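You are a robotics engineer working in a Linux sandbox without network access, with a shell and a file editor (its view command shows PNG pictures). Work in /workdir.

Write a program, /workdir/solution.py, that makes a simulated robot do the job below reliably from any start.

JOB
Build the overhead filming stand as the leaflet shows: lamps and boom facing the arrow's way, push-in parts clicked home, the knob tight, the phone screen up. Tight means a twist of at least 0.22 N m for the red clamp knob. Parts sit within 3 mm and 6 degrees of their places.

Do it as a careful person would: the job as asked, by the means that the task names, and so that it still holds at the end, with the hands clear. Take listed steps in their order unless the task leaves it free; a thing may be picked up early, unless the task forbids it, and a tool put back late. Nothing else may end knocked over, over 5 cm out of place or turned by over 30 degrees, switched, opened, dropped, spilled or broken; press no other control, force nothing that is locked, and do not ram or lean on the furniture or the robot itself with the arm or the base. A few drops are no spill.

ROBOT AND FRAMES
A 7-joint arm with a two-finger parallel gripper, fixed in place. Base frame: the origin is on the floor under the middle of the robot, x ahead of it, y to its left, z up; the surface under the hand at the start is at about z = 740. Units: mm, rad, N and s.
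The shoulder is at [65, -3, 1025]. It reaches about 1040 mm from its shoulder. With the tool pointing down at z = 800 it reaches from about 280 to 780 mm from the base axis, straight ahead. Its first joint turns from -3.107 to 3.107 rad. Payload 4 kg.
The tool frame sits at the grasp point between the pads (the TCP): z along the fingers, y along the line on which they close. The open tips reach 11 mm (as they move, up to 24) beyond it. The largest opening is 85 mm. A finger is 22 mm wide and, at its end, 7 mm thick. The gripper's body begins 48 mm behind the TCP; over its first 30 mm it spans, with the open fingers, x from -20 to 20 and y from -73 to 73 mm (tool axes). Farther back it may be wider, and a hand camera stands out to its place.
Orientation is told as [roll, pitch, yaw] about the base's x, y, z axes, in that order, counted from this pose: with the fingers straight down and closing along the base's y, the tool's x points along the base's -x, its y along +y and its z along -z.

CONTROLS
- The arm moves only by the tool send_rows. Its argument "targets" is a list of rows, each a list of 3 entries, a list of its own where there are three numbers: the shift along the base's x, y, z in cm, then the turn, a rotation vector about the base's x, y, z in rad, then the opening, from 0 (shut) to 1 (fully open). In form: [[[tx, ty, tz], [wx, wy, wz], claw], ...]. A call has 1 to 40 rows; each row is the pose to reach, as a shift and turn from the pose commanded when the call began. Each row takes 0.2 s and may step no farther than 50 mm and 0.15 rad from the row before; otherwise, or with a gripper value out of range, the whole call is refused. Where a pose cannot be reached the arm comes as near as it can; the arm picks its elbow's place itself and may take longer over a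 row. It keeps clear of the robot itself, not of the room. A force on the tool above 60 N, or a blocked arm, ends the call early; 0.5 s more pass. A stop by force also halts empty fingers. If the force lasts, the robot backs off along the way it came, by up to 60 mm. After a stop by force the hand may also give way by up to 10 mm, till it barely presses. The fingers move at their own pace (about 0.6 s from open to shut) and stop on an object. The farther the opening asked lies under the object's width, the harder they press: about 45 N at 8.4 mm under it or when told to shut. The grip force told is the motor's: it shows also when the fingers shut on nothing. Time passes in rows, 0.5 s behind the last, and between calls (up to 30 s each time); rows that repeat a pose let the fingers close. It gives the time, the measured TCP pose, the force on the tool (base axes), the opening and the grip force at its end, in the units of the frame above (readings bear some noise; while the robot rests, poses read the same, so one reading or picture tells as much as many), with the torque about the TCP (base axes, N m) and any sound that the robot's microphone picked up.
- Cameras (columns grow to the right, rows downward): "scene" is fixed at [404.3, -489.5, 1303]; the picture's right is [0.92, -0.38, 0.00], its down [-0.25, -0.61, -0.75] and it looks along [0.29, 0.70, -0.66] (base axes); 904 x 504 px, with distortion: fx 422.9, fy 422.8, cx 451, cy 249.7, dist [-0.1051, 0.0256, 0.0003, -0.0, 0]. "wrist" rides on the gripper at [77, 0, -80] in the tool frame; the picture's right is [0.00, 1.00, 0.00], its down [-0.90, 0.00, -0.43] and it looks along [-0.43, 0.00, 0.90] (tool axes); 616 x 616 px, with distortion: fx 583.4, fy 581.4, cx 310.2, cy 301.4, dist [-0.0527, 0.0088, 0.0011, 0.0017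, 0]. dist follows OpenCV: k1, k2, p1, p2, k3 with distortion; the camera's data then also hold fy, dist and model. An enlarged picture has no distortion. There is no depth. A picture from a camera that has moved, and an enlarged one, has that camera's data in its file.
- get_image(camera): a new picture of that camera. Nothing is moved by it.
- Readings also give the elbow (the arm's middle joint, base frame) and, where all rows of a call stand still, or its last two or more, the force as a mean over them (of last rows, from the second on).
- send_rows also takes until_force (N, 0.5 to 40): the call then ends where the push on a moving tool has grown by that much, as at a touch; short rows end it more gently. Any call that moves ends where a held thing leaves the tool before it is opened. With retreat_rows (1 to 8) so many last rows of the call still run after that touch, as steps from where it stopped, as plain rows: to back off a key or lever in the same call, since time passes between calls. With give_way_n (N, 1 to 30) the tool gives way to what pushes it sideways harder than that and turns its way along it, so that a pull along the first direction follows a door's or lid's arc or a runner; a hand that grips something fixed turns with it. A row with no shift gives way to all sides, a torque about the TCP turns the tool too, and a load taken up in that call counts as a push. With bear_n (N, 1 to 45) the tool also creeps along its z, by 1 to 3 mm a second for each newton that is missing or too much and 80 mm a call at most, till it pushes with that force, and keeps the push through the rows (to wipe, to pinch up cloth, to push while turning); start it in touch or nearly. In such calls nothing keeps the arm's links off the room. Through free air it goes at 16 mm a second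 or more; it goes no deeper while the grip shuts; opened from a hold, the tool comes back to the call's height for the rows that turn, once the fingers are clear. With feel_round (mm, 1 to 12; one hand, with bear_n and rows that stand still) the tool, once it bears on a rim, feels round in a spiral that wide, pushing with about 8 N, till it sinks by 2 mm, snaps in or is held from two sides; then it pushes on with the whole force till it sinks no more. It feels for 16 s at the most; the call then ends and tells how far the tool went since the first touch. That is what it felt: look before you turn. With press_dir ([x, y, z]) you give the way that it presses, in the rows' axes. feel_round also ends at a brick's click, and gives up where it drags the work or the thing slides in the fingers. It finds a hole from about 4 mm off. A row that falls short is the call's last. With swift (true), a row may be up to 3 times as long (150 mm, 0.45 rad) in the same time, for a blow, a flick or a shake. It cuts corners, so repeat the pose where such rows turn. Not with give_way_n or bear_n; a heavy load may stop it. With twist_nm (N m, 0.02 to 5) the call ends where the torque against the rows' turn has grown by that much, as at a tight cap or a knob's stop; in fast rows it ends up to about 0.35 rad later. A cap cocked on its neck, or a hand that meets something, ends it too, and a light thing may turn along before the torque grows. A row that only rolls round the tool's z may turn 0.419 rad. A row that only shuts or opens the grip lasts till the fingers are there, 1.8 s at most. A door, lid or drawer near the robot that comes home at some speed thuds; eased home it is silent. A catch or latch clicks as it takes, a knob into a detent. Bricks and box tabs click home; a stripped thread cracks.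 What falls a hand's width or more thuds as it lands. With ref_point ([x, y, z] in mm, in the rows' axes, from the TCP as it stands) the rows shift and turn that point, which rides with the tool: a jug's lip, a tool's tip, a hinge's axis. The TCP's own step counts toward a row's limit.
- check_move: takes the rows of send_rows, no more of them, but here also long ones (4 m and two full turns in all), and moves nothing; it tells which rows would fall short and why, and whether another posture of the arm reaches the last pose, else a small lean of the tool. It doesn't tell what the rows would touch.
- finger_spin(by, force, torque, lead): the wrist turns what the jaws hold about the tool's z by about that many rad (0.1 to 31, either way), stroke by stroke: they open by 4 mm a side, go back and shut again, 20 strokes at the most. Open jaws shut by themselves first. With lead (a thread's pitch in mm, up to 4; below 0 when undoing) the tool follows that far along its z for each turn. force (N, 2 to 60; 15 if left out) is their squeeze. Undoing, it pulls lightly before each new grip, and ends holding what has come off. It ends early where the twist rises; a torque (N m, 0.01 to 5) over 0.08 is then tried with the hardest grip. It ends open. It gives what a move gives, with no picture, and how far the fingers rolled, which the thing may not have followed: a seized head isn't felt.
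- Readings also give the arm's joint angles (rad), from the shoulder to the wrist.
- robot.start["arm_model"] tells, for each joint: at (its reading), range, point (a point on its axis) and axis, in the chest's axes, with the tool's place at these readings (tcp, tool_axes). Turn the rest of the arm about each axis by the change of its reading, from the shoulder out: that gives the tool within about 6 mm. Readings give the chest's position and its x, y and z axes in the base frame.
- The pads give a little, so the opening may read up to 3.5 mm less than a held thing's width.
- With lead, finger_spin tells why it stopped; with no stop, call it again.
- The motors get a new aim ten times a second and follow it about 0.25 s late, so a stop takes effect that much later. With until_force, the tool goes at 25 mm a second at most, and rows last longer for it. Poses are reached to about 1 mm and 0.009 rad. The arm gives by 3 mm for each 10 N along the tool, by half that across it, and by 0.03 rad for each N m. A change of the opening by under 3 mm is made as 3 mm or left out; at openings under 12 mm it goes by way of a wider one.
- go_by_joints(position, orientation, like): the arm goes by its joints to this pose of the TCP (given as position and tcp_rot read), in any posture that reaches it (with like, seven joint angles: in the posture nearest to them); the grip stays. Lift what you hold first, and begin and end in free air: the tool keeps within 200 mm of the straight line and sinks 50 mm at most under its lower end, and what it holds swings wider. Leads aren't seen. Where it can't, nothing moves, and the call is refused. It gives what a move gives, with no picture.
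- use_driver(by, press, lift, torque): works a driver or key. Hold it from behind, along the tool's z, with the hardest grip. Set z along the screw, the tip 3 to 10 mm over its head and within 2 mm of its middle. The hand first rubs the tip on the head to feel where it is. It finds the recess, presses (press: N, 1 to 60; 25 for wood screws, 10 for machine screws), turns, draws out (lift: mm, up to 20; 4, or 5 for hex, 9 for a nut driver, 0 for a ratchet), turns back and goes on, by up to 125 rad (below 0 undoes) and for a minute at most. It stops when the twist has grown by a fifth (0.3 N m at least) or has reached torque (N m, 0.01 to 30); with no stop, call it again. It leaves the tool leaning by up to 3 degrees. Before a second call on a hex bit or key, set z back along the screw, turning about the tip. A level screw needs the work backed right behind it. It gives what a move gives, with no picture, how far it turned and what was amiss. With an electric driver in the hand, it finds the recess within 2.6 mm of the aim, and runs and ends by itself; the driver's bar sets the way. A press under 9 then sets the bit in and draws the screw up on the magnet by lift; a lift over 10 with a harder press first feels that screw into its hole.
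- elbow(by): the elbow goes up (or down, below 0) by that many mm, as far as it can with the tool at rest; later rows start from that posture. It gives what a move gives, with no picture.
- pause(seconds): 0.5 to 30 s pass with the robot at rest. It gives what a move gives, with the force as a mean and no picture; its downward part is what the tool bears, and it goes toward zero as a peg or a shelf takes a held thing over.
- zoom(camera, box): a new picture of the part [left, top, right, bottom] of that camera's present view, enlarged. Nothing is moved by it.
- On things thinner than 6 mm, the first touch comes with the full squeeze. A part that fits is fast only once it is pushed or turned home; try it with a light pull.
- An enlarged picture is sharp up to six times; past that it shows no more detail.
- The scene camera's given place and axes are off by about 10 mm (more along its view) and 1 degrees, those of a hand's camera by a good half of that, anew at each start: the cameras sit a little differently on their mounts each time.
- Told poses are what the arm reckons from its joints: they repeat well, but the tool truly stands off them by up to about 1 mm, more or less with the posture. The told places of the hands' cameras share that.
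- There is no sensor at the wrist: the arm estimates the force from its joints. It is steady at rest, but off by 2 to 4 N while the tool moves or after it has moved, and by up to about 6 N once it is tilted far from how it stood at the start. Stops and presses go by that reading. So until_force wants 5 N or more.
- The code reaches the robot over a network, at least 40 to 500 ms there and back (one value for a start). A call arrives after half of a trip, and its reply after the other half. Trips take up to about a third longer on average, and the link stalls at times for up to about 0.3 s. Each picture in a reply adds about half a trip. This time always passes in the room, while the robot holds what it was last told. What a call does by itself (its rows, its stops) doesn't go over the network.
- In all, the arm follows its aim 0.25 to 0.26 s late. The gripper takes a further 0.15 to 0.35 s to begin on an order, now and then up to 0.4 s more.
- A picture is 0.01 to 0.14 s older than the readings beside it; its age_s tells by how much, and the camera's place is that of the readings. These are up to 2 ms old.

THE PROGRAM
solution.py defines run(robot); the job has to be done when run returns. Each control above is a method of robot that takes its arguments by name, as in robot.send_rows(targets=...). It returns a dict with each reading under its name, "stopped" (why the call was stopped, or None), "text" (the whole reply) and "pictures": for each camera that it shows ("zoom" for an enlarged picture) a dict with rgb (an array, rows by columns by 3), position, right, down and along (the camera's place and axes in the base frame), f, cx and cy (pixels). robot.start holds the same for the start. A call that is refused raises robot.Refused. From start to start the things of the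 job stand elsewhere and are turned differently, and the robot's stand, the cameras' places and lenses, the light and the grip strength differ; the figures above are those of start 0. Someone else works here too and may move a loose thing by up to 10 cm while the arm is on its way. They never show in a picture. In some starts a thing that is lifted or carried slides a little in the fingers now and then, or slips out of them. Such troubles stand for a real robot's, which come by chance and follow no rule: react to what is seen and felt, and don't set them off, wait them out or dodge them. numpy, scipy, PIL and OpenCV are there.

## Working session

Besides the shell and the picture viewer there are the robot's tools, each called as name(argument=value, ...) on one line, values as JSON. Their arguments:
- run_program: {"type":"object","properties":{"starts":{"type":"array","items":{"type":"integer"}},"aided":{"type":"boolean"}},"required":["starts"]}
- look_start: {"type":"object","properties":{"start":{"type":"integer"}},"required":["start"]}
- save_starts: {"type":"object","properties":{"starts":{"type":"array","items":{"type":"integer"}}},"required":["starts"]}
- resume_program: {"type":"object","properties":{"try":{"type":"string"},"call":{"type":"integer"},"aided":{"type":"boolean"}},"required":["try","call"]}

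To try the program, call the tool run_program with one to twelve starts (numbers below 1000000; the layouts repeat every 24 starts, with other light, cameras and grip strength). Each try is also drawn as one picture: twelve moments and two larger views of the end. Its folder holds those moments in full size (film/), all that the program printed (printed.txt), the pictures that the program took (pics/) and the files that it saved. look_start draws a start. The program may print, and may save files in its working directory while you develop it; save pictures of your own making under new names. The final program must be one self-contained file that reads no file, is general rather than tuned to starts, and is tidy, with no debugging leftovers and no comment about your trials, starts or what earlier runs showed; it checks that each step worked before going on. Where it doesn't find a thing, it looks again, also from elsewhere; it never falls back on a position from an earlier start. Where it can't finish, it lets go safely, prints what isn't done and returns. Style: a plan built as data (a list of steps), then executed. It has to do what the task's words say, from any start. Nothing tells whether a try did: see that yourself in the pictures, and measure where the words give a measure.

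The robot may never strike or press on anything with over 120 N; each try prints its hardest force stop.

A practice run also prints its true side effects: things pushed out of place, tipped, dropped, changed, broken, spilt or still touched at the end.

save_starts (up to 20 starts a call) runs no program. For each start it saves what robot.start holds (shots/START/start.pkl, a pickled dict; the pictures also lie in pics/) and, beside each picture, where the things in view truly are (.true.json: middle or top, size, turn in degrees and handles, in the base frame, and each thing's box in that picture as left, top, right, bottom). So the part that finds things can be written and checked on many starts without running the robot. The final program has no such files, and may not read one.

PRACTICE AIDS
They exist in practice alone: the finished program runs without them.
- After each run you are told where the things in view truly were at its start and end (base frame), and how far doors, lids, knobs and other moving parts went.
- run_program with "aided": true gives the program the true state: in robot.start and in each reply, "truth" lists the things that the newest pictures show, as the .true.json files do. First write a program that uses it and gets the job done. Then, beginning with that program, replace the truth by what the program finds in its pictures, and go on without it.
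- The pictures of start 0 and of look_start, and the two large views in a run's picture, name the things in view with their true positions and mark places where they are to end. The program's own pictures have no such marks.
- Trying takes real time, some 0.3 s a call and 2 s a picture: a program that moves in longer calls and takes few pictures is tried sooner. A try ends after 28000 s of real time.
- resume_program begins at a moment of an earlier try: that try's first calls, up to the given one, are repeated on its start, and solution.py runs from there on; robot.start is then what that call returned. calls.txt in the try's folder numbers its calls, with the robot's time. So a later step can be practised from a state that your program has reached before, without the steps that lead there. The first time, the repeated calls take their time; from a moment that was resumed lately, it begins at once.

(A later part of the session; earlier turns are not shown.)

View /workdir/dev/a.png

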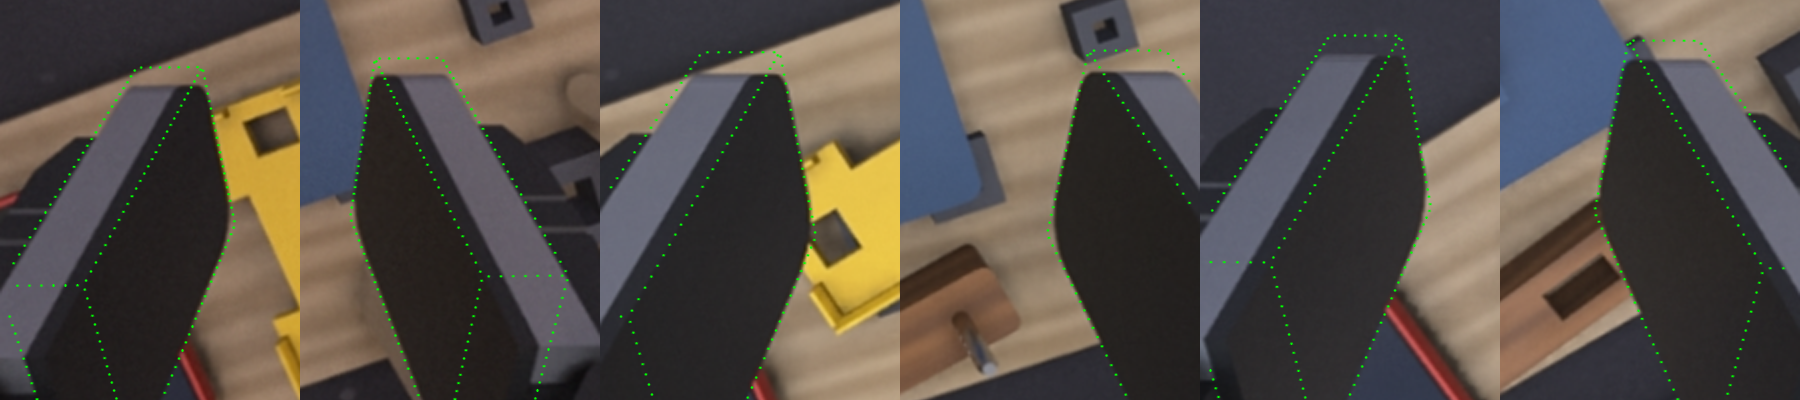

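```bash
cd /workdir; ls; wc -l src/*.py dev/*.py
```

```text
dev
pics
runs
shots
solution.py
src
start0
   83 src/a_head.py
  135 src/b_solids.py
  148 src/c_models.py
  202 src/d_view.py
   44 src/e_search.py
  139 src/f_arm.py
   57 dev/base.py
    4 dev/build.py
   21 dev/geo.py
   29 dev/kin.py
   61 dev/lib.py
   13 dev/mont.py
   26 dev/t1.py
   49 dev/t2.py
   20 dev/t3.py
   10 dev/t4.py
   15 dev/t5.py
   16 dev/t6.py
   11 dev/t7.py
   12 dev/t8.py
   32 dev/x_survey.py
 1127 total
```

```bash
cd /workdir; cat src/a_head.py src/b_solids.py src/c_models.py
```

```text
"""Builds the overhead filming stand.

The parts are found by fitting models of them to the edges in the wrist camera's pictures.
Each step of PLAN picks one part, measures how it sits in the fingers, fits it and checks it.
Units are mm, rad and N; poses are 4 x 4 matrices in the base frame unless said otherwise.
"""
import itertools
from dataclasses import dataclass, field
from functools import cache

import cv2
import numpy as np
from scipy.optimize import least_squares
from scipy.spatial.transform import Rotation

PI = np.pi
UP = np.array([0.0, 0.0, 1.0])


class Trouble(Exception):
    """An attempt went wrong; the step may be tried again."""


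# ---------------------------------------------------------------- poses

def pose(shift=(0, 0, 0), turn=(0, 0, 0)):
    T = np.eye(4)
    T[:3, :3] = cv2.Rodrigues(np.array(turn, float))[0]
    T[:3, 3] = shift
    return T


def spin(angle):
    return pose(turn=(0, 0, angle))


def inverse(T):
    out = np.eye(4)
    out[:3, :3] = T[:3, :3].T
    out[:3, 3] = -T[:3, :3].T @ T[:3, 3]
    return out


def apply(T, points):
    return np.asarray(points, float) @ T[:3, :3].T + T[:3, 3]


def shifted(T, shift):
    return pose(shift) @ T


def turned(T, turn, about):
    """T turned by a rotation vector about a point."""
    return pose(about, turn) @ shifted(T, -np.asarray(about, float))


def turn_between(A, B):
    """The rotation vector that takes the axes of A to those of B."""
    return Rotation.from_matrix(B[:3, :3] @ A[:3, :3].T).as_rotvec()


def unit(v):
    return v / np.maximum(np.linalg.norm(v, axis=-1, keepdims=True), 1e-12)


def length(v):
    return float(np.linalg.norm(v))


def swing(a, b):
    """The smallest rotation vector that takes direction a to direction b."""
    axis = np.cross(a, b)
    return unit(axis) * np.arctan2(length(axis), np.dot(a, b))


def heading(v):
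    return float(np.arctan2(v[1], v[0]))


def wrap(angle):
    return (angle + PI) % (2 * PI) - PI


# ---------------------------------------------------------------- solids

def rect(a, b, radius=0.0):
    corners = np.array([[1, 1], [-1, 1], [-1, -1], [1, -1]]) * [a / 2 - radius, b / 2 - radius]
    if not radius:
        return corners
    arcs = [(k + np.linspace(0, 1, 5)) * PI / 2 for k in range(4)]
    return np.vstack([c + radius * np.c_[np.cos(t), np.sin(t)] for c, t in zip(corners, arcs)])


def disc(diameter, sides=32):
    t = np.arange(sides) * 2 * PI / sides
    return diameter / 2 * np.c_[np.cos(t), np.sin(t)]


class Solid:
    """An outline drawn up through levels (z, or z and an inset), less its holes."""

    def __init__(self, outline, levels, at=(0, 0), colour=None, holes=()):
        outline = np.array(outline, float)
        half = np.abs(outline).max(0)
        levels = [level if isinstance(level, tuple) else (level, 0) for level in levels]
        rings = np.array([np.c_[outline * (1 - inset / half) + at, np.full(len(outline), z)]
                          for z, inset in levels])
        ahead = np.roll(rings, -1, axis=1)
        sides = unit(np.cross(ahead[:-1] - rings[:-1], rings[1:] - rings[:-1]))
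        caps = np.tile(UP, (1, len(outline), 1))
        normals = np.concatenate([-caps, sides, caps])
        level_edges = rings, ahead, normals[:-1], normals[1:]
        rising_edges = rings[:-1], rings[1:], np.roll(sides, 1, axis=1), sides
        self.edges = [np.vstack([a.reshape(-1, 3), b.reshape(-1, 3)])
                      for a, b in zip(level_edges, rising_edges)]
        self.corners = rings.reshape(-1, 3)
        self.normals = np.vstack([sides.reshape(-1, 3), -UP, UP])
        self.offsets = (self.corners @ self.normals.T).max(0)
        self.low, self.high = self.corners.min(0), self.corners.max(0)
        self.colour, self.holes = colour, holes

    def depth(self, points):
        """How far points lie inside the outer hull (below 0: outside)."""
        return (self.offsets - points @ self.normals.T).min(-1)

    def holds(self, points):
        inside = self.depth(points) > 0
        for hole in self.holes:
            inside &= hole.depth(points) < -1e-6
        return inside

    def span(self, eye, points):
        """Where each line of sight enters and leaves the hull, in shares of its length."""
        rate = (points - eye) @ self.normals.T
        rate[np.abs(rate) < 1e-9] = 1e-9
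        share = (self.offsets - self.normals @ eye) / rate
        return (np.where(rate < 0, share, 0).max(1).clip(0, 1),
                np.where(rate > 0, share, 1).min(1).clip(0, 1))

    def blocks(self, eye, points):
        """The share of each line of sight that runs through material."""
        enter, leave = self.span(eye, points)
        share = np.maximum(leave - enter, 0)
        for hole in self.holes:
            a, b = hole.span(eye, points)
            share -= np.maximum(np.minimum(b, leave) - np.maximum(a, enter), 0)
        return share

    def surface(self, step):
        """Points on the hull, about one step apart, with their normals."""
        middle, half = self.corners.mean(0), (self.high - self.low) / 2
        ticks = [(np.arange(n) + 0.5) / n * 2 - 1 for n in np.ceil(2 * half / step).astype(int)]
        rays = [np.array(list(itertools.product(*(ticks[:k] + [[-1, 1]] + ticks[k + 1:])))) * half
                for k in range(3)]
        rays = np.vstack(rays) + self.low + half - middle
        reach = (rays @ self.normals.T) / (self.offsets - self.normals @ middle)
        return middle + rays / reach.max(1)[:, None], self.normals[reach.argmax(1)]


class Shape:
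    """A rigid thing made of solids, with samples of its edges and of its coloured faces."""

    def __init__(self, solids, step=2.0):
        self.solids = solids
        self.corners = np.vstack([s.corners for s in solids])
        self.low, self.high = self.corners.min(0), self.corners.max(0)
        self.middle = (self.low + self.high) / 2
        self.radius = length(self.high - self.low) / 2
        self.sample_edges(step)
        self.sample_faces(2 * step)

    def holds(self, points):
        return np.any([s.holds(points) for s in self.solids], axis=0)

    def sample_edges(self, step):
        every = [s for solid in self.solids for s in (solid, *solid.holes)]
        a, b, left, right = (np.vstack(c) for c in zip(*(s.edges for s in every)))
        size = np.linalg.norm(b - a, axis=1)
        count = np.ceil(size / step).astype(int)
        edge = np.repeat(np.arange(len(a)), count)
        share = np.concatenate([(np.arange(n) + 0.5) / n for n in count])
        points = a[edge] + (b - a)[edge] * share[:, None]
        along, left, right = unit(b - a)[edge], left[edge], right[edge]
        sharp = (left * right).sum(1) < 0.8
        across = np.cross(along, left)
        around = sum(self.holds(points + 0.1 * (np.cos(t) * left + np.sin(t) * across)).astype(int)
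                     for t in (np.arange(12) + 0.5) * PI / 6)
        real = (around > 0) & (around < 12) & ((around != 6) | ~sharp)
        self.points, self.along, self.sharp = points[real], along[real], sharp[real]
        self.left, self.right, self.size = left[real], right[real], (size / count)[edge][real]

    def sample_faces(self, step):
        found = [s.surface(step) for s in self.solids]
        points, normals = (np.vstack(c) for c in zip(*found))
        colours = np.repeat([s.colour or "" for s in self.solids], [len(p) for p, _ in found])
        bare = self.holds(points - 0.05 * normals) & ~self.holds(points + 0.05 * normals)
        self.skin, self.skin_normals, self.skin_colours = points[bare], normals[bare], colours[bare]

    def hides(self, eye, points):
        """Which points the shape hides from the eye, all in the shape's own frame."""
        hidden = np.zeros(len(points), bool)
        sight = points - eye
        far = np.linalg.norm(sight, axis=1)
        for s in self.solids:
            off = np.linalg.norm(np.cross((s.low + s.high) / 2 - eye, sight), axis=1) / far
            near = ~hidden & (off < length(s.high - s.low) / 2)
            if near.any():
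                hidden[near] = s.blocks(eye, points[near]) * far[near] > 0.05
        return hidden

    def outline(self, eye):
        """The edge samples that show from the eye: sharp edges and the rims of round faces."""
        sight = eye - self.points
        rim = ((sight * self.left).sum(1) > 0) != ((sight * self.right).sum(1) > 0)
        index = np.flatnonzero(self.sharp | rim)
        return index[~self.hides(eye, self.points[index])]


# ---------------------------------------------------------------- the kit

def block(a, b, levels, at=(0, 0), colour=None, holes=()):
    return Solid(rect(a, b), levels, at, colour, holes)


def socket(outer, inner, levels, at, colour):
    return Solid(outer, levels, at, colour, [Solid(inner, levels, at)])


def foot_shape():
    """Origin under the plate's middle, x along the arrow. The whole stand is told in this frame."""
    return Shape([
        Solid(rect(124, 124, 8), [0, 12], colour="blue"),
        socket(rect(34, 34), rect(20.3, 20.3), [12, 40], (8, 0), "blue"),
        socket(rect(20, 20), rect(10.3, 10.3), [12, 25], (44, 45), "blue"),
        socket(rect(20, 20), rect(10.3, 10.3), [12, 25], (44, -45), "blue"),
        socket(disc(20), disc(8.3), [12, 25], (-40, -43), "blue"),
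        block(16, 8, [12, 12.3], (38, 0), "yellow"),
        Solid([[13, 0], [0, 11], [0, -11]], [12, 12.3], (46, 0), "yellow")])


def board_shape():
    """The parts board with its holders, in the foot's frame."""
    brackets = [block(a, b, [0, 5], (sx * (70 - a / 2), sy * (70 - b / 2)), "dark")
                for sx in (1, -1) for sy in (1, -1) for a, b in ((30, 8), (8, 30))]
    return Shape([
        block(700, 260, [-BOARD_THICKNESS, 0], (38, 20), "wood"), *brackets,
        socket(rect(22, 22), rect(9, 9), [0, 12], (-127, 10), "dark"),
        socket(rect(40, 40), rect(21, 21), [0, 24], (-127, 95), "dark"),
        socket(rect(24, 24), rect(11, 11), [0, 12], (-197, 95), "dark"),
        socket(rect(24, 24), rect(11, 11), [0, 12], (-262, 95), "dark"),
        socket(rect(38, 60), rect(31, 15), [0, 13], (223, -20), "dark"),
        block(40, 96, [0, 9], (328, -20), "dark")], 5.0)


def microphone_shape():
    return Shape([
        Solid(disc(8, 16), [0, 12]),
        Solid(disc(15), [12, 55], colour="steel"),
        Solid(disc(24), [(55, 3.5), 61, 78, (81.5, 2.8), (84, 8)], colour="dark")], 1.5)


def lamp_shape():
    """The light faces along x."""
    head = [(64, 2.5), (64.7, 0.7), 66.5, 89.5, (91.3, 0.7), (92, 2.5)]
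    return Shape([
        block(10, 10, [0, 12]),
        Solid(disc(16), [12, 64], colour="dark"),
        Solid(rect(22, 36, 2.6), head, colour="white"),
        block(0.4, 30, [67, 89], (11.2, 0), "yellow")], 1.5)


def column_shape():
    return Shape([
        block(20, 20, [(0, 0.8), 0.8, 133], colour="steel"),
        block(34, 34, [133, 141], colour="dark"),
        block(20, 20, [141, 156.5, (159, 1.6)], colour="steel"),
        Solid(disc(7.6, 16), [159, 166, (167.5, 1.2)])], 1.5)


def boom_shape():
    """Origin under the square hole; the slot lies along x, the pin behind."""
    holes = [block(20.3, 20.3, [0, 20]), block(30.3, 14.3, [0, 20], (104, 0))]
    return Shape([
        Solid(rect(222, 32, 6), [0, 20], (23, 0), "brown", holes),
        Solid(disc(8, 16), [20, 51, (54, 1.5)], (-68, 0))])


def knob_shape():
    star = disc(42, 24)
    star[1::2] *= 39 / 42
    teeth = [Solid(star[[k - 1, k, k + 1]], [3, 14], colour="red") for k in range(0, 24, 2)]
    bore = [Solid(disc(8.5), [0, 14])]
    return Shape([Solid(star[1::2], [3, 14], colour="red", holes=bore), *teeth,
                  Solid(disc(34), [0, 3], colour="red", holes=bore)], 1.5)


def weight_shape():
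    return Shape([socket(disc(38), disc(9), [0, 14], (0, 0), "grey")], 1.5)


def cradle_shape():
    solids = [block(30, 14, [0, 12]), block(40, 56, [12, 17], colour="yellow")]
    for sy in (1, -1):
        window = block(20, 17, [12, 17], (0, sy * 50))
        solids.append(block(67, 38.5, [12, 17], (0, sy * 47.25), "yellow", [window]))
        for sx in (1, -1):
            solids.append(block(2, 30.5, [17, 23.5], (sx * 32.5, sy * 51.25)))
            solids.append(block(17, 2, [17, 23.5], (sx * 21.5, sy * 65.5)))
    return Shape(solids)


def phone_shape():
    """The speaker's slit lies along y."""
    return Shape([
        Solid(rect(58, 124, 7.5), [0, 8], colour="red"),
        Solid(rect(53.5, 119.5, 5), [8, 8.2], colour="glass"),
        block(14, 1.6, [8.2, 8.4], (0, 56))])


BOARD_THICKNESS = 9.0
FOOT, BOARD = foot_shape(), board_shape()
TABLE = Shape([block(1800, 700, [-40, -BOARD_THICKNESS], (38, 70))], 60.0)
LEAFLET = Shape([block(420, 305, [-3, 0], (0, 152.5))], 6.0)
LEAFLET_PLACE = pose((38, 197, -7), (PI / 3, 0, 0))
EASEL = Shape([block(420, 192, [-BOARD_THICKNESS, -6], (38, 293))], 8.0)
WALL = Shape([block(1800, 40, [-40, 900], (38, 450))], 60.0)
SHAPES = {"microphone": microphone_shape(), "lamp": lamp_shape(), "column": column_shape(),
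          "boom": boom_shape(), "knob": knob_shape(), "weight": weight_shape(),
          "cradle": cradle_shape(), "phone": phone_shape()}


# ---------------------------------------------------------------- the hand

OPEN = 85.0
WRIST = 310.0
CAMERA_PLACE = np.array([77.0, 0.0, -80.0])
CAMERA_PITCH = 0.445
DOWN = pose(turn=(0, PI, 0))


def tip_reach(gap):
    """How far the finger tips stand out beyond the TCP at an opening."""
    return 11 + float(np.sqrt(57.1 ** 2 - (37.6 - (OPEN - gap) / 2) ** 2)) - 43


@cache
def finger_shape(gap):
    """The fingers at an opening in whole mm, in the tool's frame."""
    tip, half = tip_reach(gap), gap / 2
    solids = []
    for side in (1, -1):
        solids += [block(22, 7.5, [tip - 38, tip], (0, side * (half + 3.75))),
                   block(22, 15, [tip - 42, tip - 22], (0, side * (half + 8))),
                   block(40, 31, [tip - 62, tip - 38], (0, side * (half + 16)))]
    return Shape(solids, 4.0)


@cache
def hand_shape(gap):
    """The fingers with their linkage, the gripper's body, the cameras and the wrist."""
    return Shape([
        *finger_shape(gap).solids, block(40, 2 * max(64, gap / 2 + 31), [-98, -48]),
        Solid(disc(84, 12), [-150, -66]), Solid(disc(100, 12), [-WRIST - 45, -140]),
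        block(170, 46, [-125, -68], (17, 0)), block(45, 96, [-185, -130], (60, 0))], 7.0)
```

```bash
cd /workdir; cat src/d_view.py src/e_search.py src/f_arm.py
```

```text
# ---------------------------------------------------------------- pictures

def camera_pose(picture):
    T = np.eye(4)
    axes = np.array([picture["right"], picture["down"], picture["along"]], float).T
    T[:3, :3] = Rotation.from_matrix(axes).as_matrix()
    T[:3, 3] = picture["position"]
    return T


class View:
    """A picture without distortion, and the pose of the camera that took it."""

    def __init__(self, picture, mount=None, hand=()):
        self.K = np.array([[picture["f"], 0, picture["cx"]],
                           [0, picture.get("fy", picture["f"]), picture["cy"]], [0, 0, 1.0]])
        self.rgb = np.ascontiguousarray(picture["rgb"], np.uint8)
        if "dist" in picture:
            self.rgb = cv2.undistort(self.rgb, self.K, np.array(picture["dist"], float))
        self.told = camera_pose(picture)
        self.mount = np.eye(4) if mount is None else mount
        self.hand = list(hand)
        self.tones = {}

    @property
    def pose(self):
        return self.told @ self.mount

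    def project(self, points):
        """Pixels and depths of points."""
        local = apply(inverse(self.pose), points)
        depth = np.maximum(local[..., 2], 1e-3)
        return local[..., :2] / depth[..., None] * self.K.diagonal()[:2] + self.K[:2, 2], depth

    def covers(self, points, border=4):
        pixels, depth = self.project(points)
        size = np.array(self.rgb.shape[1::-1])
        return (depth > 20) & (pixels > border).all(-1) & (pixels < size - 1 - border).all(-1)

    def shows(self, points, others):
        """Which points are in the picture and not behind the hand or the other things."""
        seen = self.covers(points)
        for shape, T in [*self.hand, *others]:
            if seen.any():
                back = inverse(T)
                seen[seen] = ~shape.hides(apply(back, self.pose[:3, 3]), apply(back, points[seen]))
        return seen

    def tone(self, blur):
        """The picture on a log scale, on which edges count alike in light and in shade."""
        if blur not in self.tones:
            self.tones = {blur: np.log(cv2.GaussianBlur(self.rgb.astype(np.float32), (0, 0), blur) + 25)}
        return self.tones[blur]


def lookup(image, pixels):
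    pixels = np.ascontiguousarray(pixels, np.float32)
    return cv2.remap(image, pixels, None, cv2.INTER_LINEAR, borderMode=cv2.BORDER_REPLICATE)


# ---------------------------------------------------------------- fitting shapes to edges

FAINT_EDGE = 0.012


def find_edges(view, points, along, reach):
    """Searches across each projected edge, up to reach mm, for the picture's edge.

    Gives the normals of the planes of sight, the offsets in mm and the edges' clearness.
    """
    pixels, depth = view.project(points)
    tangent = unit(view.project(points + 0.1 * along)[0] - pixels)
    across = np.c_[-tangent[:, 1], tangent[:, 0]]
    scale = view.K[0, 0] / depth
    span = max(2.5, reach * float(np.median(scale)))
    stride = max(1.0, span / 14)
    steps = np.arange(-int(span / stride) - 2, int(span / stride) + 3) * stride
    image = view.tone(0.8 if stride < 1.5 else 1.6)
    line = pixels[:, None] + steps[:, None] * across[:, None]
    before, middle, after = (lookup(image, line + k * 1.5 * tangent[:, None]) for k in (-1, 0, 1))
    profile = (before + middle + after) / 3
    slope = np.linalg.norm(profile[:, 2:] - profile[:, :-2], axis=2) / 2
    aslant = np.linalg.norm(after - before, axis=2)[:, 2:-2] / 3 * stride
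    a, b, c = slope[:, :-2], slope[:, 1:-1], slope[:, 2:]
    peak = (b >= a) & (b > c) & (aslant < 0.45 * b + 0.003)
    clear = peak * b ** 2 / (b ** 2 + (2 * FAINT_EDGE) ** 2) * (b > 0.7 * FAINT_EDGE)
    merit = clear * (b / b.max(1, keepdims=True).clip(1e-6)) ** 0.25 * np.exp(-(steps[2:-2] / span) ** 2)
    rows, best = np.arange(len(points)), merit.argmax(1)
    a, b, c = a[rows, best], b[rows, best], c[rows, best]
    between = ((a - c) / np.minimum(2 * (a - 2 * b + c), -1e-9)).clip(-0.5, 0.5)
    offset = (steps[2:-2][best] + between * stride) / scale
    slant = ((pixels - view.K[:2, 2]) / view.K.diagonal()[:2] * across).sum(1)
    return np.c_[across, -slant] @ view.pose[:3, :3].T, offset, clear[rows, best]


def visible_edges(shape, T, view, others, most=500):
    """Points, directions and lengths, in the shape's frame, of its edges that a view shows."""
    eye = apply(inverse(T), view.pose[:3, 3])
    index = shape.outline(eye)
    index = index[view.shows(apply(T, shape.points[index]), others)]
    skip = len(index) // most + 1
    index = index[::skip]
    points, along = shape.points[index], shape.along[index]
    size = shape.size[index] * skip * np.linalg.norm(np.cross(along, unit(points - eye)), axis=1)
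    return points, along, size


def edge_terms(view, T, edges, reach):
    """One view's part in a least-squares step: points, normals, offsets and weights."""
    points, along, size = edges
    points = apply(T, points)
    normals, offset, clear = find_edges(view, points, along @ T[:3, :3].T, reach)
    pixel = float(np.median(view.project(points)[1])) / view.K[0, 0]
    noise = max(0.35 * reach, 0.6 * pixel)
    return points, normals, offset, size * clear / (noise ** 2 + offset ** 2) / 8


def slopes(points, normals, about):
    return np.c_[normals, np.cross(points - about, normals)]


def nudged(T, step, about):
    return shifted(turned(T, step[3:], about), step[:3])


def fit(shape, T, views, others=(), reaches=(5, 3, 2, 1.2, 0.7, 0.4), slack=None):
    """The pose near T that lays the shape's edges on those in the views.

    slack tells how far T may be off: along and about the three axes of a frame.
    """
    axes, spread = slack or (np.eye(3), (30, 30, 30, 0.7, 0.7, 0.7))
    scaled = np.kron(np.eye(2), axes) / spread
    prior = scaled @ scaled.T
    first = T
    for reach in reaches:
        sights = [(view, visible_edges(shape, T, view, others)) for view in views]
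        for _ in range(3):
            about = apply(T, shape.middle)
            moved = np.r_[about - apply(first, shape.middle), turn_between(first, T)]
            A, b = prior.copy(), -prior @ moved
            for view, edges in sights:
                if len(edges[0]) > 5:
                    points, normals, offset, weight = edge_terms(view, T, edges, reach)
                    J = slopes(points, normals, about)
                    A += J.T @ (J * weight[:, None])
                    b += J.T @ (offset * weight)
            T = nudged(T, np.linalg.solve(A, b), about)
    return T


def agreement(shape, T, views, others=(), tolerance=0.5):
    """The share of the shape's visible edges that the views bear out, and their length in mm."""
    good = total = 0.0
    for view in views:
        points, along, size = visible_edges(shape, T, view, others)
        if len(points) > 5:
            points = apply(T, points)
            _, offset, clear = find_edges(view, points, along @ T[:3, :3].T, 2 * tolerance)
            pixel = view.project(points)[1] / view.K[0, 0]
            good += (size * clear * np.exp(-offset ** 2 / (tolerance ** 2 + pixel ** 2))).sum()
            total += size.sum()
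    return good / max(total, 1e-6), total


def calibrate(shape, T, views, mount, others=(), reaches=(12, 9, 7, 5, 4, 3, 2, 1.5)):
    """Fits the shape's pose together with the camera's error on its mount (changed in place)."""
    prior = np.diag(1 / np.array([50, 50, 50, 0.5, 0.5, 0.5, 6, 6, 6, 0.02, 0.02, 0.02]) ** 2)
    for reach in reaches:
        sights = [(view, visible_edges(shape, T, view, others, 900)) for view in views]
        for _ in range(3):
            about = apply(T, shape.middle)
            A = prior.copy()
            b = -prior @ np.r_[np.zeros(6), mount[:3, 3], turn_between(np.eye(4), mount)]
            for view, edges in sights:
                if len(edges[0]) > 5:
                    points, normals, offset, weight = edge_terms(view, T, edges, reach)
                    local = apply(inverse(view.pose), points), normals @ view.pose[:3, :3]
                    J = np.c_[slopes(points, normals, about), -slopes(*local, 0)]
                    weight *= 30 / max(weight.sum(), 30)
                    A += J.T @ (J * weight[:, None])
                    b += J.T @ (offset * weight)
            step = np.linalg.solve(A, b)
            T = nudged(T, step[:6], about)
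            mount[:] = mount @ pose(step[6:9], step[9:])
    return T


def guess_mount(poses, views, mount):
    """One pose and the camera's error on its mount (changed in place) from the poses fitted in single views."""
    sightings = [inverse(view.pose) @ T for T, view in zip(poses, views)]

    def errors(x):
        T = poses[0] @ pose(x[:3], x[3:6])
        offs = [inverse(T) @ view.told @ pose(x[6:9], x[9:]) @ seen for view, seen in zip(views, sightings)]
        return np.concatenate([x[6:9] / 10, x[9:] / 0.02,
                               *(np.r_[D[:3, 3], 100 * turn_between(np.eye(4), D)] for D in offs)])

    x = least_squares(errors, np.zeros(12), loss="soft_l1").x
    mount[:] = pose(x[6:9], x[9:])
    return poses[0] @ pose(x[:3], x[3:6])


# ---------------------------------------------------------------- finding the foot

TABLE_HEIGHT = 740.0
WARMTH = {"wood": 0.45, "blue": -0.5, "yellow": 1.3, "dark": 0.0}


def spot_foot(view, middle, radius, cell, yaws, extent):
    """The foot's rough pose and its merit, by matching warm and cold colours on the table's plane.

    extent is the half size of the piece of board round the foot that is matched.
    """
    height = TABLE_HEIGHT + BOARD_THICKNESS
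    ticks = np.arange(-radius - extent, radius + extent, cell)
    ground = np.stack([*np.meshgrid(ticks, ticks), np.zeros((len(ticks),) * 2)], -1) + [*middle[:2], height + 8]
    tone = view.tone(1.6)
    warmth = lookup(tone[..., 0] - tone[..., 2], view.project(ground)[0]).clip(-0.8, 1.2)
    seen = view.covers(ground)
    if not seen.any():
        return np.eye(4), 0.0
    warmth[~seen] = np.median(warmth[seen])
    side = int(extent / cell)
    best = np.eye(4), 0.0
    for yaw in yaws:
        pattern = np.zeros((2 * side + 1,) * 2, np.float32)
        for solid in (*BOARD.solids, *FOOT.solids):
            hull = cv2.convexHull(np.int32(16 * (apply(spin(yaw), solid.corners)[:, :2] / cell + side)))
            cv2.fillConvexPoly(pattern, hull, WARMTH[solid.colour], shift=4)
        pattern -= cv2.blur(pattern, (side // 2 * 2 + 1,) * 2)
        merit = cv2.matchTemplate(warmth, pattern - pattern.mean(), cv2.TM_CCORR) / (pattern ** 2).sum()
        row, column = np.unravel_index(merit.argmax(), merit.shape)
        if merit[row, column] > best[1]:
            best = pose([*ground[row + side, column + side, :2], height], (0, 0, yaw)), float(merit[row, column])
    return best


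def fit_foot(view, guess, radius):
    """The foot's pose in one view and its agreement, from a rough guess."""
    yaws = heading(guess[:3, 0]) + np.radians(np.arange(-9, 10, 3))
    rough = spot_foot(view, guess[:3, 3], radius, 1.5, yaws, 90)[0]
    fits = [fit(FOOT, shifted(rough, (rough[:3, 3] - view.pose[:3, 3]) * farther), [view],
                reaches=(8, 6, 4, 3, 2, 1.2, 0.7)) for farther in (0, 0.025, -0.025)]
    return max(((T, agreement(FOOT, T, [view])[0]) for T in fits), key=lambda found: found[1])


# ---------------------------------------------------------------- the arm

UPPER_ARM, FOREARM = 420.8, 314.4
LONGEST_REACH, SHORTEST_REACH = 726.0, 300.0
WRIST_BEND = 1.98


def tool_pose(reading):
    T = pose(reading["position"])
    T[:3, :3] = Rotation.from_euler("xyz", reading["tcp_rot"]).as_matrix() @ DOWN[:3, :3]
    return T


def lean_and_yaw(T):
    """The tool's turn as a lean of its z from straight down, after a turn about the vertical."""
    lean = swing(-UP, T[:3, 2])
    return lean, heading(-(pose(turn=-lean) @ T)[:3, 0])


def leaning(position, lean, yaw):
    return pose(position, lean) @ spin(yaw) @ DOWN


def between(A, B, extra_turns=0, step=40.0, turn=0.13):
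    """Poses from A (left out) to B. The way bends round the robot, and may add full turns of yaw."""
    (lean_a, yaw_a), (lean_b, yaw_b) = lean_and_yaw(A), lean_and_yaw(B)
    a, b = A[:3, 3], B[:3, 3]
    yaw = wrap(yaw_b - yaw_a) + 2 * PI * extra_turns
    sweep = wrap(heading(b) - heading(a))
    sweep *= abs(sweep) > 0.3
    end = apply(spin(-sweep), b)
    count = int(max((length(end - a) + abs(sweep) * 800) / step, (abs(yaw) + length(lean_b - lean_a)) / turn)) + 1
    return [leaning(apply(spin(u * sweep), a + u * (end - a)), lean_a + u * (lean_b - lean_a), yaw_a + u * yaw)
            for u in np.arange(1, count + 1) / count]


class Arm:
    """The robot's controls, in terms of tool poses."""

    def __init__(self, robot):
        self.robot = robot
        self.reading = robot.start
        self.aim = tool_pose(robot.start)
        self.opening = OPEN
        self.mount = np.eye(4)
        self.camera = inverse(self.aim) @ camera_pose(robot.start["pictures"]["wrist"])
        self.lens = View(robot.start["pictures"]["wrist"])
        chest = np.array(robot.start["chest position"], float)
        self.shoulder = chest + np.array(robot.start["arm_model"]["point"][0]) * [1, 1, 0]

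    @property
    def tool(self):
        return tool_pose(self.reading)

    @property
    def gap(self):
        return self.reading["finger_gap"]

    def posture(self, T):
        """Wrist, elbow and spare reach in mm for a tool pose, with the elbow straight up."""
        wrist = T[:3, 3] - WRIST * T[:3, 2]
        far = length(wrist - self.shoulder)
        out = (wrist - self.shoulder) / far
        along = min((far ** 2 + UPPER_ARM ** 2 - FOREARM ** 2) / (2 * far), UPPER_ARM)
        elbow = self.shoulder + along * out + np.sqrt(UPPER_ARM ** 2 - along ** 2) * unit(UP - out[2] * out)
        bend = np.arccos(np.clip(unit(wrist - elbow) @ T[:3, 2], -1, 1))
        return wrist, elbow, min(LONGEST_REACH - far, far - SHORTEST_REACH, (WRIST_BEND - bend) * 150)

    def spare(self, T):
        return self.posture(T)[2]

    def roll(self, T):
        """About the last joint's angle at a tool pose."""
        wrist, elbow, _ = self.posture(T)
        side = unit(np.cross(UP, wrist - self.shoulder))
        side = pose(turn=swing(unit(wrist - elbow), T[:3, 2]))[:3, :3] @ side
        return np.arctan2(side @ T[:3, 0], -side @ T[:3, 1])

    def rows(self, poses, start):
        rows, last = [], np.zeros(3)
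        for T in poses:
            turn = turn_between(start, T)
            last = min((turn + 2 * PI * k * unit(turn) for k in (0, -1, 1)), key=lambda w: length(w - last))
            rows.append([((T[:3, 3] - start[:3, 3]) / 10).tolist(), last.tolist(), self.opening / OPEN])
        return rows

    def call(self, control, **arguments):
        self.reading = getattr(self.robot, control)(**arguments)
        self.aim = self.tool
        return self.reading

    def send(self, poses, **options):
        self.call("send_rows", targets=self.rows(poses, self.aim), **options)
        if not self.reading["stopped"] and length(self.tool[:3, 3] - poses[-1][:3, 3]) < 3:
            self.aim = poses[-1]
        return self.reading

    def follow(self, poses):
        """Moves through free air."""
        poses = [*poses, poses[-1]]
        for first in range(0, len(poses), 20):
            if self.send(poses[first:first + 20])["stopped"]:
                raise Trouble(f"a move was stopped: {self.reading['stopped']}")
        if length(self.tool[:3, 3] - poses[-1][:3, 3]) > 4 or length(turn_between(self.tool, poses[-1])) > 0.04:
            raise Trouble("the arm fell short of a pose")

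    def turns_to(self, poses):
        """How many full turns must be added to a way to keep the last joint in its range."""
        angles = self.reading["joint angles"]
        now = angles[6] + wrap(self.roll(self.aim) - angles[6])
        end = now + np.unwrap([self.roll(T) for T in (self.aim, *poses)])[-1] - self.roll(self.aim)
        return -int(np.round(end / (2 * PI)))

    def view(self, picture):
        tool = camera_pose(picture) @ inverse(self.camera)
        return View(picture, self.mount, [(finger_shape(round(self.gap)), tool)])

    def look(self, points=None, margin=8.0):
        """A picture from the wrist camera, enlarged to the points if any are given."""
        if points is None:
            return self.view(self.robot.get_image(camera="wrist")["pictures"]["wrist"])
        self.lens.told, self.lens.mount = self.tool @ self.camera, self.mount
        pixels, depth = self.lens.project(points)
        size = np.array(self.lens.rgb.shape[1::-1])
        low, high = pixels.min(0).clip(0, size), pixels.max(0).clip(0, size)
        half = (high - low).max() / 2 + margin * self.lens.K[0, 0] / np.median(depth)
        half = np.clip(half, size.min() / 11, size.min() / 2)
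        middle = ((low + high) / 2).clip(half, size - half)
        box = [int(v) for v in np.r_[middle - half, middle + half]]
        return self.view(self.robot.zoom(camera="wrist", box=box)["pictures"]["zoom"])


def viewing(target, distance, bearing, slant):
    """The tool pose from which the camera looks at a point along a bearing, slant off the vertical."""
    T = spin(bearing) @ pose(turn=(0, CAMERA_PITCH - slant, 0)) @ DOWN
    sight = apply(spin(bearing), (np.sin(slant), 0, -np.cos(slant)))
    return shifted(T, target - distance * sight - T[:3, :3] @ CAMERA_PLACE)
```

```bash
cd /workdir; cat dev/lib.py dev/t6.py dev/x_survey.py dev/build.py
```

```text
import glob,json,pickle,sys,os
import numpy as np
np.set_printoptions(precision=3,suppress=True,linewidth=160)
from PIL import Image
for _f in sorted(glob.glob('/workdir/src/*.py')): exec(compile(open(_f).read(),_f,'exec'))
def loadpic(path):
    c=json.load(open(path.replace('.png','.json')))
    c['rgb']=np.array(Image.open(path).convert('RGB'))
    return c
def draw(view,items,others=(),scale=1,colour=(0,255,0),img=None):
    im=cv2.resize(view.rgb,None,fx=scale,fy=scale,interpolation=cv2.INTER_CUBIC) if img is None else img
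    for sh,T in items:
        p,a,s=visible_edges(sh,T,view,others,5000)
        if len(p)==0: continue
        for q in view.project(apply(T,p))[0]:
            cv2.circle(im,tuple(int(x) for x in np.round(((q+.5)*scale-.5)*16)),10,colour,-1,cv2.LINE_AA,4)
    return im
def sheet(ims,out,cols=3,w=None):
    if w: ims=[cv2.resize(i,(w,int(i.shape[0]*w/i.shape[1])),interpolation=cv2.INTER_AREA) for i in ims]
    H=max(i.shape[0] for i in ims);W=max(i.shape[1] for i in ims);n=(len(ims)+cols-1)//cols
    M=np.zeros((H*n,W*cols,3),np.uint8)
    for k,i in enumerate(ims): M[k//cols*H:k//cols*H+i.shape[0],k%cols*W:k%cols*W+i.shape[1]]=i
    Image.fromarray(M).save(out)
def show(T): return f"{T[:3,3].round(2)} rpy {Rotation.from_matrix(T[:3,:3]).as_euler('xyz',degrees=True).round(2)}"
def fitdims(make,dims,cases,free=None,reaches=(2,1.2,.7,.4,.3,.2,.2),others=(),slack=None):
    """cases: list of [T, views]; joint fit of dims and poses"""
    dims=dict(dims); free=free or list(dims); d0=dict(dims)
    for reach in reaches:
        sh=make(**dims)
        every=lambda s:[x for so in s.solids for x in (so,*so.holes)]
        ends=lambda s:[np.vstack(c) for c in zip(*(x.edges[:2] for x in every(s)))]
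        a,b=ends(sh); Ds=[]
        for k in free:
            a2,b2=ends(make(**{**dims,k:dims[k]+.01})); Ds.append(((a2-a)/.01,(b2-b)/.01))
        nf=len(free); n=nf+6*len(cases); A=np.zeros((n,n)); B=np.zeros(n)
        A[range(nf),range(nf)]=1/2.**2; B[:nf]=[(d0[k]-dims[k])/4 for k in free]
        for ci,c in enumerate(cases):
            T=c[0]; about=apply(T,sh.middle); o=nf+6*ci
            A[range(o,o+6),range(o,o+6)]+=1/np.array(c[2] if len(c)>2 else [10,10,10,.2,.2,.2])**2
            for v in c[1]:
                e=visible_edges(sh,T,v,others,3000)
                if len(e[0])<6: continue
                P,N,off,w=edge_terms(v,T,e,reach)
                u=(((e[0][:,None]-a)*(b-a)).sum(2)/((b-a)**2).sum(1).clip(1e-9)).clip(0,1)
                dist=np.linalg.norm(a+u[...,None]*(b-a)-e[0][:,None],axis=2); j=dist.argmin(1); u=u[np.arange(len(j)),j][:,None]
                J=np.zeros((len(P),n)); Nl=N@T[:3,:3]
                for i,(da,db) in enumerate(Ds): J[:,i]=((da[j]*(1-u)+db[j]*u)*Nl).sum(1)
                J[:,o:o+6]=slopes(P,N,about)
                A+=J.T@(J*w[:,None]); B+=J.T@(off*w)
        x=np.linalg.solve(A,B); sd=np.sqrt(np.diag(np.linalg.inv(A)))
        for i,k in enumerate(free): dims[k]+=x[i]
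        for ci,c in enumerate(cases): c[0]=nudged(c[0],x[nf+6*ci:nf+6*ci+6],apply(c[0],sh.middle))
    print({k:f'{dims[k]:.2f}±{sd[i]:.2f}' for i,k in enumerate(free)})
    return dims
def loadsurvey(path):
    d=pickle.load(open(path,'rb')); d['mount']=np.eye(4); d['views']={}
    for e in d['log']:
        K=e['K']; T=e['told']
        v=View(dict(f=K[0,0],fy=K[1,1],cx=K[0,2],cy=K[1,2],rgb=cv2.imdecode(e['jpg'],1),position=T[:3,3],right=T[:3,0],down=T[:3,1],along=T[:3,2]),d['mount'],[(finger_shape(round(e['gap'])),T@inverse(d['camera']))])
        v.tool=e['tool']; d['views'].setdefault(e['kind'],[]).append(v)
    return d
exec(open('/workdir/dev/lib.py').read())
import time
KIT=Shape(FOOT.solids+BOARD.solids,3)
out={}
for s in range(12):
    t=time.time()
    d=loadsurvey(f'runs/008_start{s}/survey.pkl'); V=d['views']['foot']; m=d['mount']
    fs=[fit_foot(v,d['F'],40) for v in V]
    F=guess_mount([f[0] for f in fs],V,m)
    F=calibrate(KIT,F,V+d['views']['survey'],m)
    L=fit(LEAFLET,F@LEAFLET_PLACE,d['views']['survey']+d['views']['wide'],reaches=(25,18,12,8,5,3,2,1),slack=(np.eye(3),(30,30,.1,.0005,.0005,.1)))
    print(s,show(F),'|',show(m),round(agreement(FOOT,F,V)[0],2),round(time.time()-t,1),'leaflet',show(inverse(F)@L),round(agreement(LEAFLET,L,d['views']['survey'],tolerance=2)[0],2))
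    out[s]=(F,m.copy(),L)
    if 0:
        for e in d['log'][:8]: print('   aim err',show(inverse(e['aim'])@e['told']))
pickle.dump(out,open('dev/calib.pkl','wb'))
import pickle
def run(robot):
    arm=Arm(robot); log=[]
    def go(T):
        way=between(arm.aim,T); way=between(arm.aim,T,arm.turns_to(way))
        try: arm.follow(way)
        except Trouble as e: print(e,arm.reading['text'])
        if 0: print(round(arm.spare(T)),round(arm.roll(T),2),arm.reading['joint angles'],(arm.tool[:3,3]-T[:3,3]).round(1),turn_between(T,arm.tool).round(3))
    def keep(kind,v):
        log.append(dict(kind=kind,K=v.K,told=v.told,tool=arm.tool,aim=arm.aim,gap=arm.gap,jpg=cv2.imencode('.png',v.rgb)[1])); return v
    F,m=spot_foot(View(robot.start['pictures']['scene']),(0,0),800,6.0,np.radians(np.arange(0,360,3)),420)
    out=heading(F[:3,1])
    up=arm.aim.copy(); up[2,3]=max(up[2,3],1040); go(up)
    c=apply(F,(0,0,20))
    go(viewing(c,420,out+0.6,0.55))
    v=keep('first',arm.look())
    F,m=spot_foot(v,F[:3,3],90,1.5,heading(F[:3,0])+np.radians(np.arange(-8,9,2)),90)
    F=fit(FOOT,F,[v],reaches=(8,5,3,2,1))
    c=apply(F,(0,0,20)); V=[]
    for b,sl in [(0.6,0.85),(1.6,0.05),(np.pi,0.15),(-1.6,0.75),(-0.5,0.4)]:
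        go(viewing(c,370 if sl<.6 else 430,out+b,sl)); V.append(keep('foot',arm.look(apply(F,FOOT.corners),15)))
    F=calibrate(FOOT,F,V,arm.mount,reaches=(10,8,6,4,3,2,1.2,.7,.4)); print(F[:3,3],heading(F[:3,0]),agreement(FOOT,F,V))
    for x,y,b,sl in [(340,60,-.6,.45),(160,60,-.5,.4),(-20,60,-.3,.4),(-200,60,-.2,.4),(-380,120,-.1,.5),(-330,-100,-.3,.2),(-150,-130,-.3,.15),(40,-130,-.4,.15),(260,-120,-.7,.15)]:
        p=apply(F,(x,y,20)); T=viewing(p,450,heading(p)-.35,sl)
        while arm.spare(T)<10: sl+=.05; T=viewing(p,450,heading(p)-.35,sl)
        go(T); keep('survey',arm.look())
    for x,y,d,sl in [(480,0,-.3,.5),(360,280,-.3,.7),(-280,300,-.3,.7),(-450,250,-.3,.6),(-520,0,-.3,.5)]:
        p=apply(F,(x,y,20)); T=viewing(p,480,heading(p)+d,sl)
        while arm.spare(T)<10: sl+=.05; T=viewing(p,480,heading(p)+d,sl)
        if x==-280: go(viewing(apply(F,(0,0,20)),480,out-.35,.5))
        go(T); keep('wide',arm.look())
    pickle.dump(dict(log=log,F=F,mount=arm.mount,camera=arm.camera,scene=robot.start['pictures']['scene'],truth=arm.reading.get('truth')),open('survey.pkl','wb'))
import glob,sys
s=''.join(open(f).read() for f in sorted(glob.glob('/workdir/src/*.py')))
for f in sys.argv[1:]: s+='\n\n'+open(f).read()
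open('/workdir/solution.py','w').write(s.rstrip()+'\n')
```

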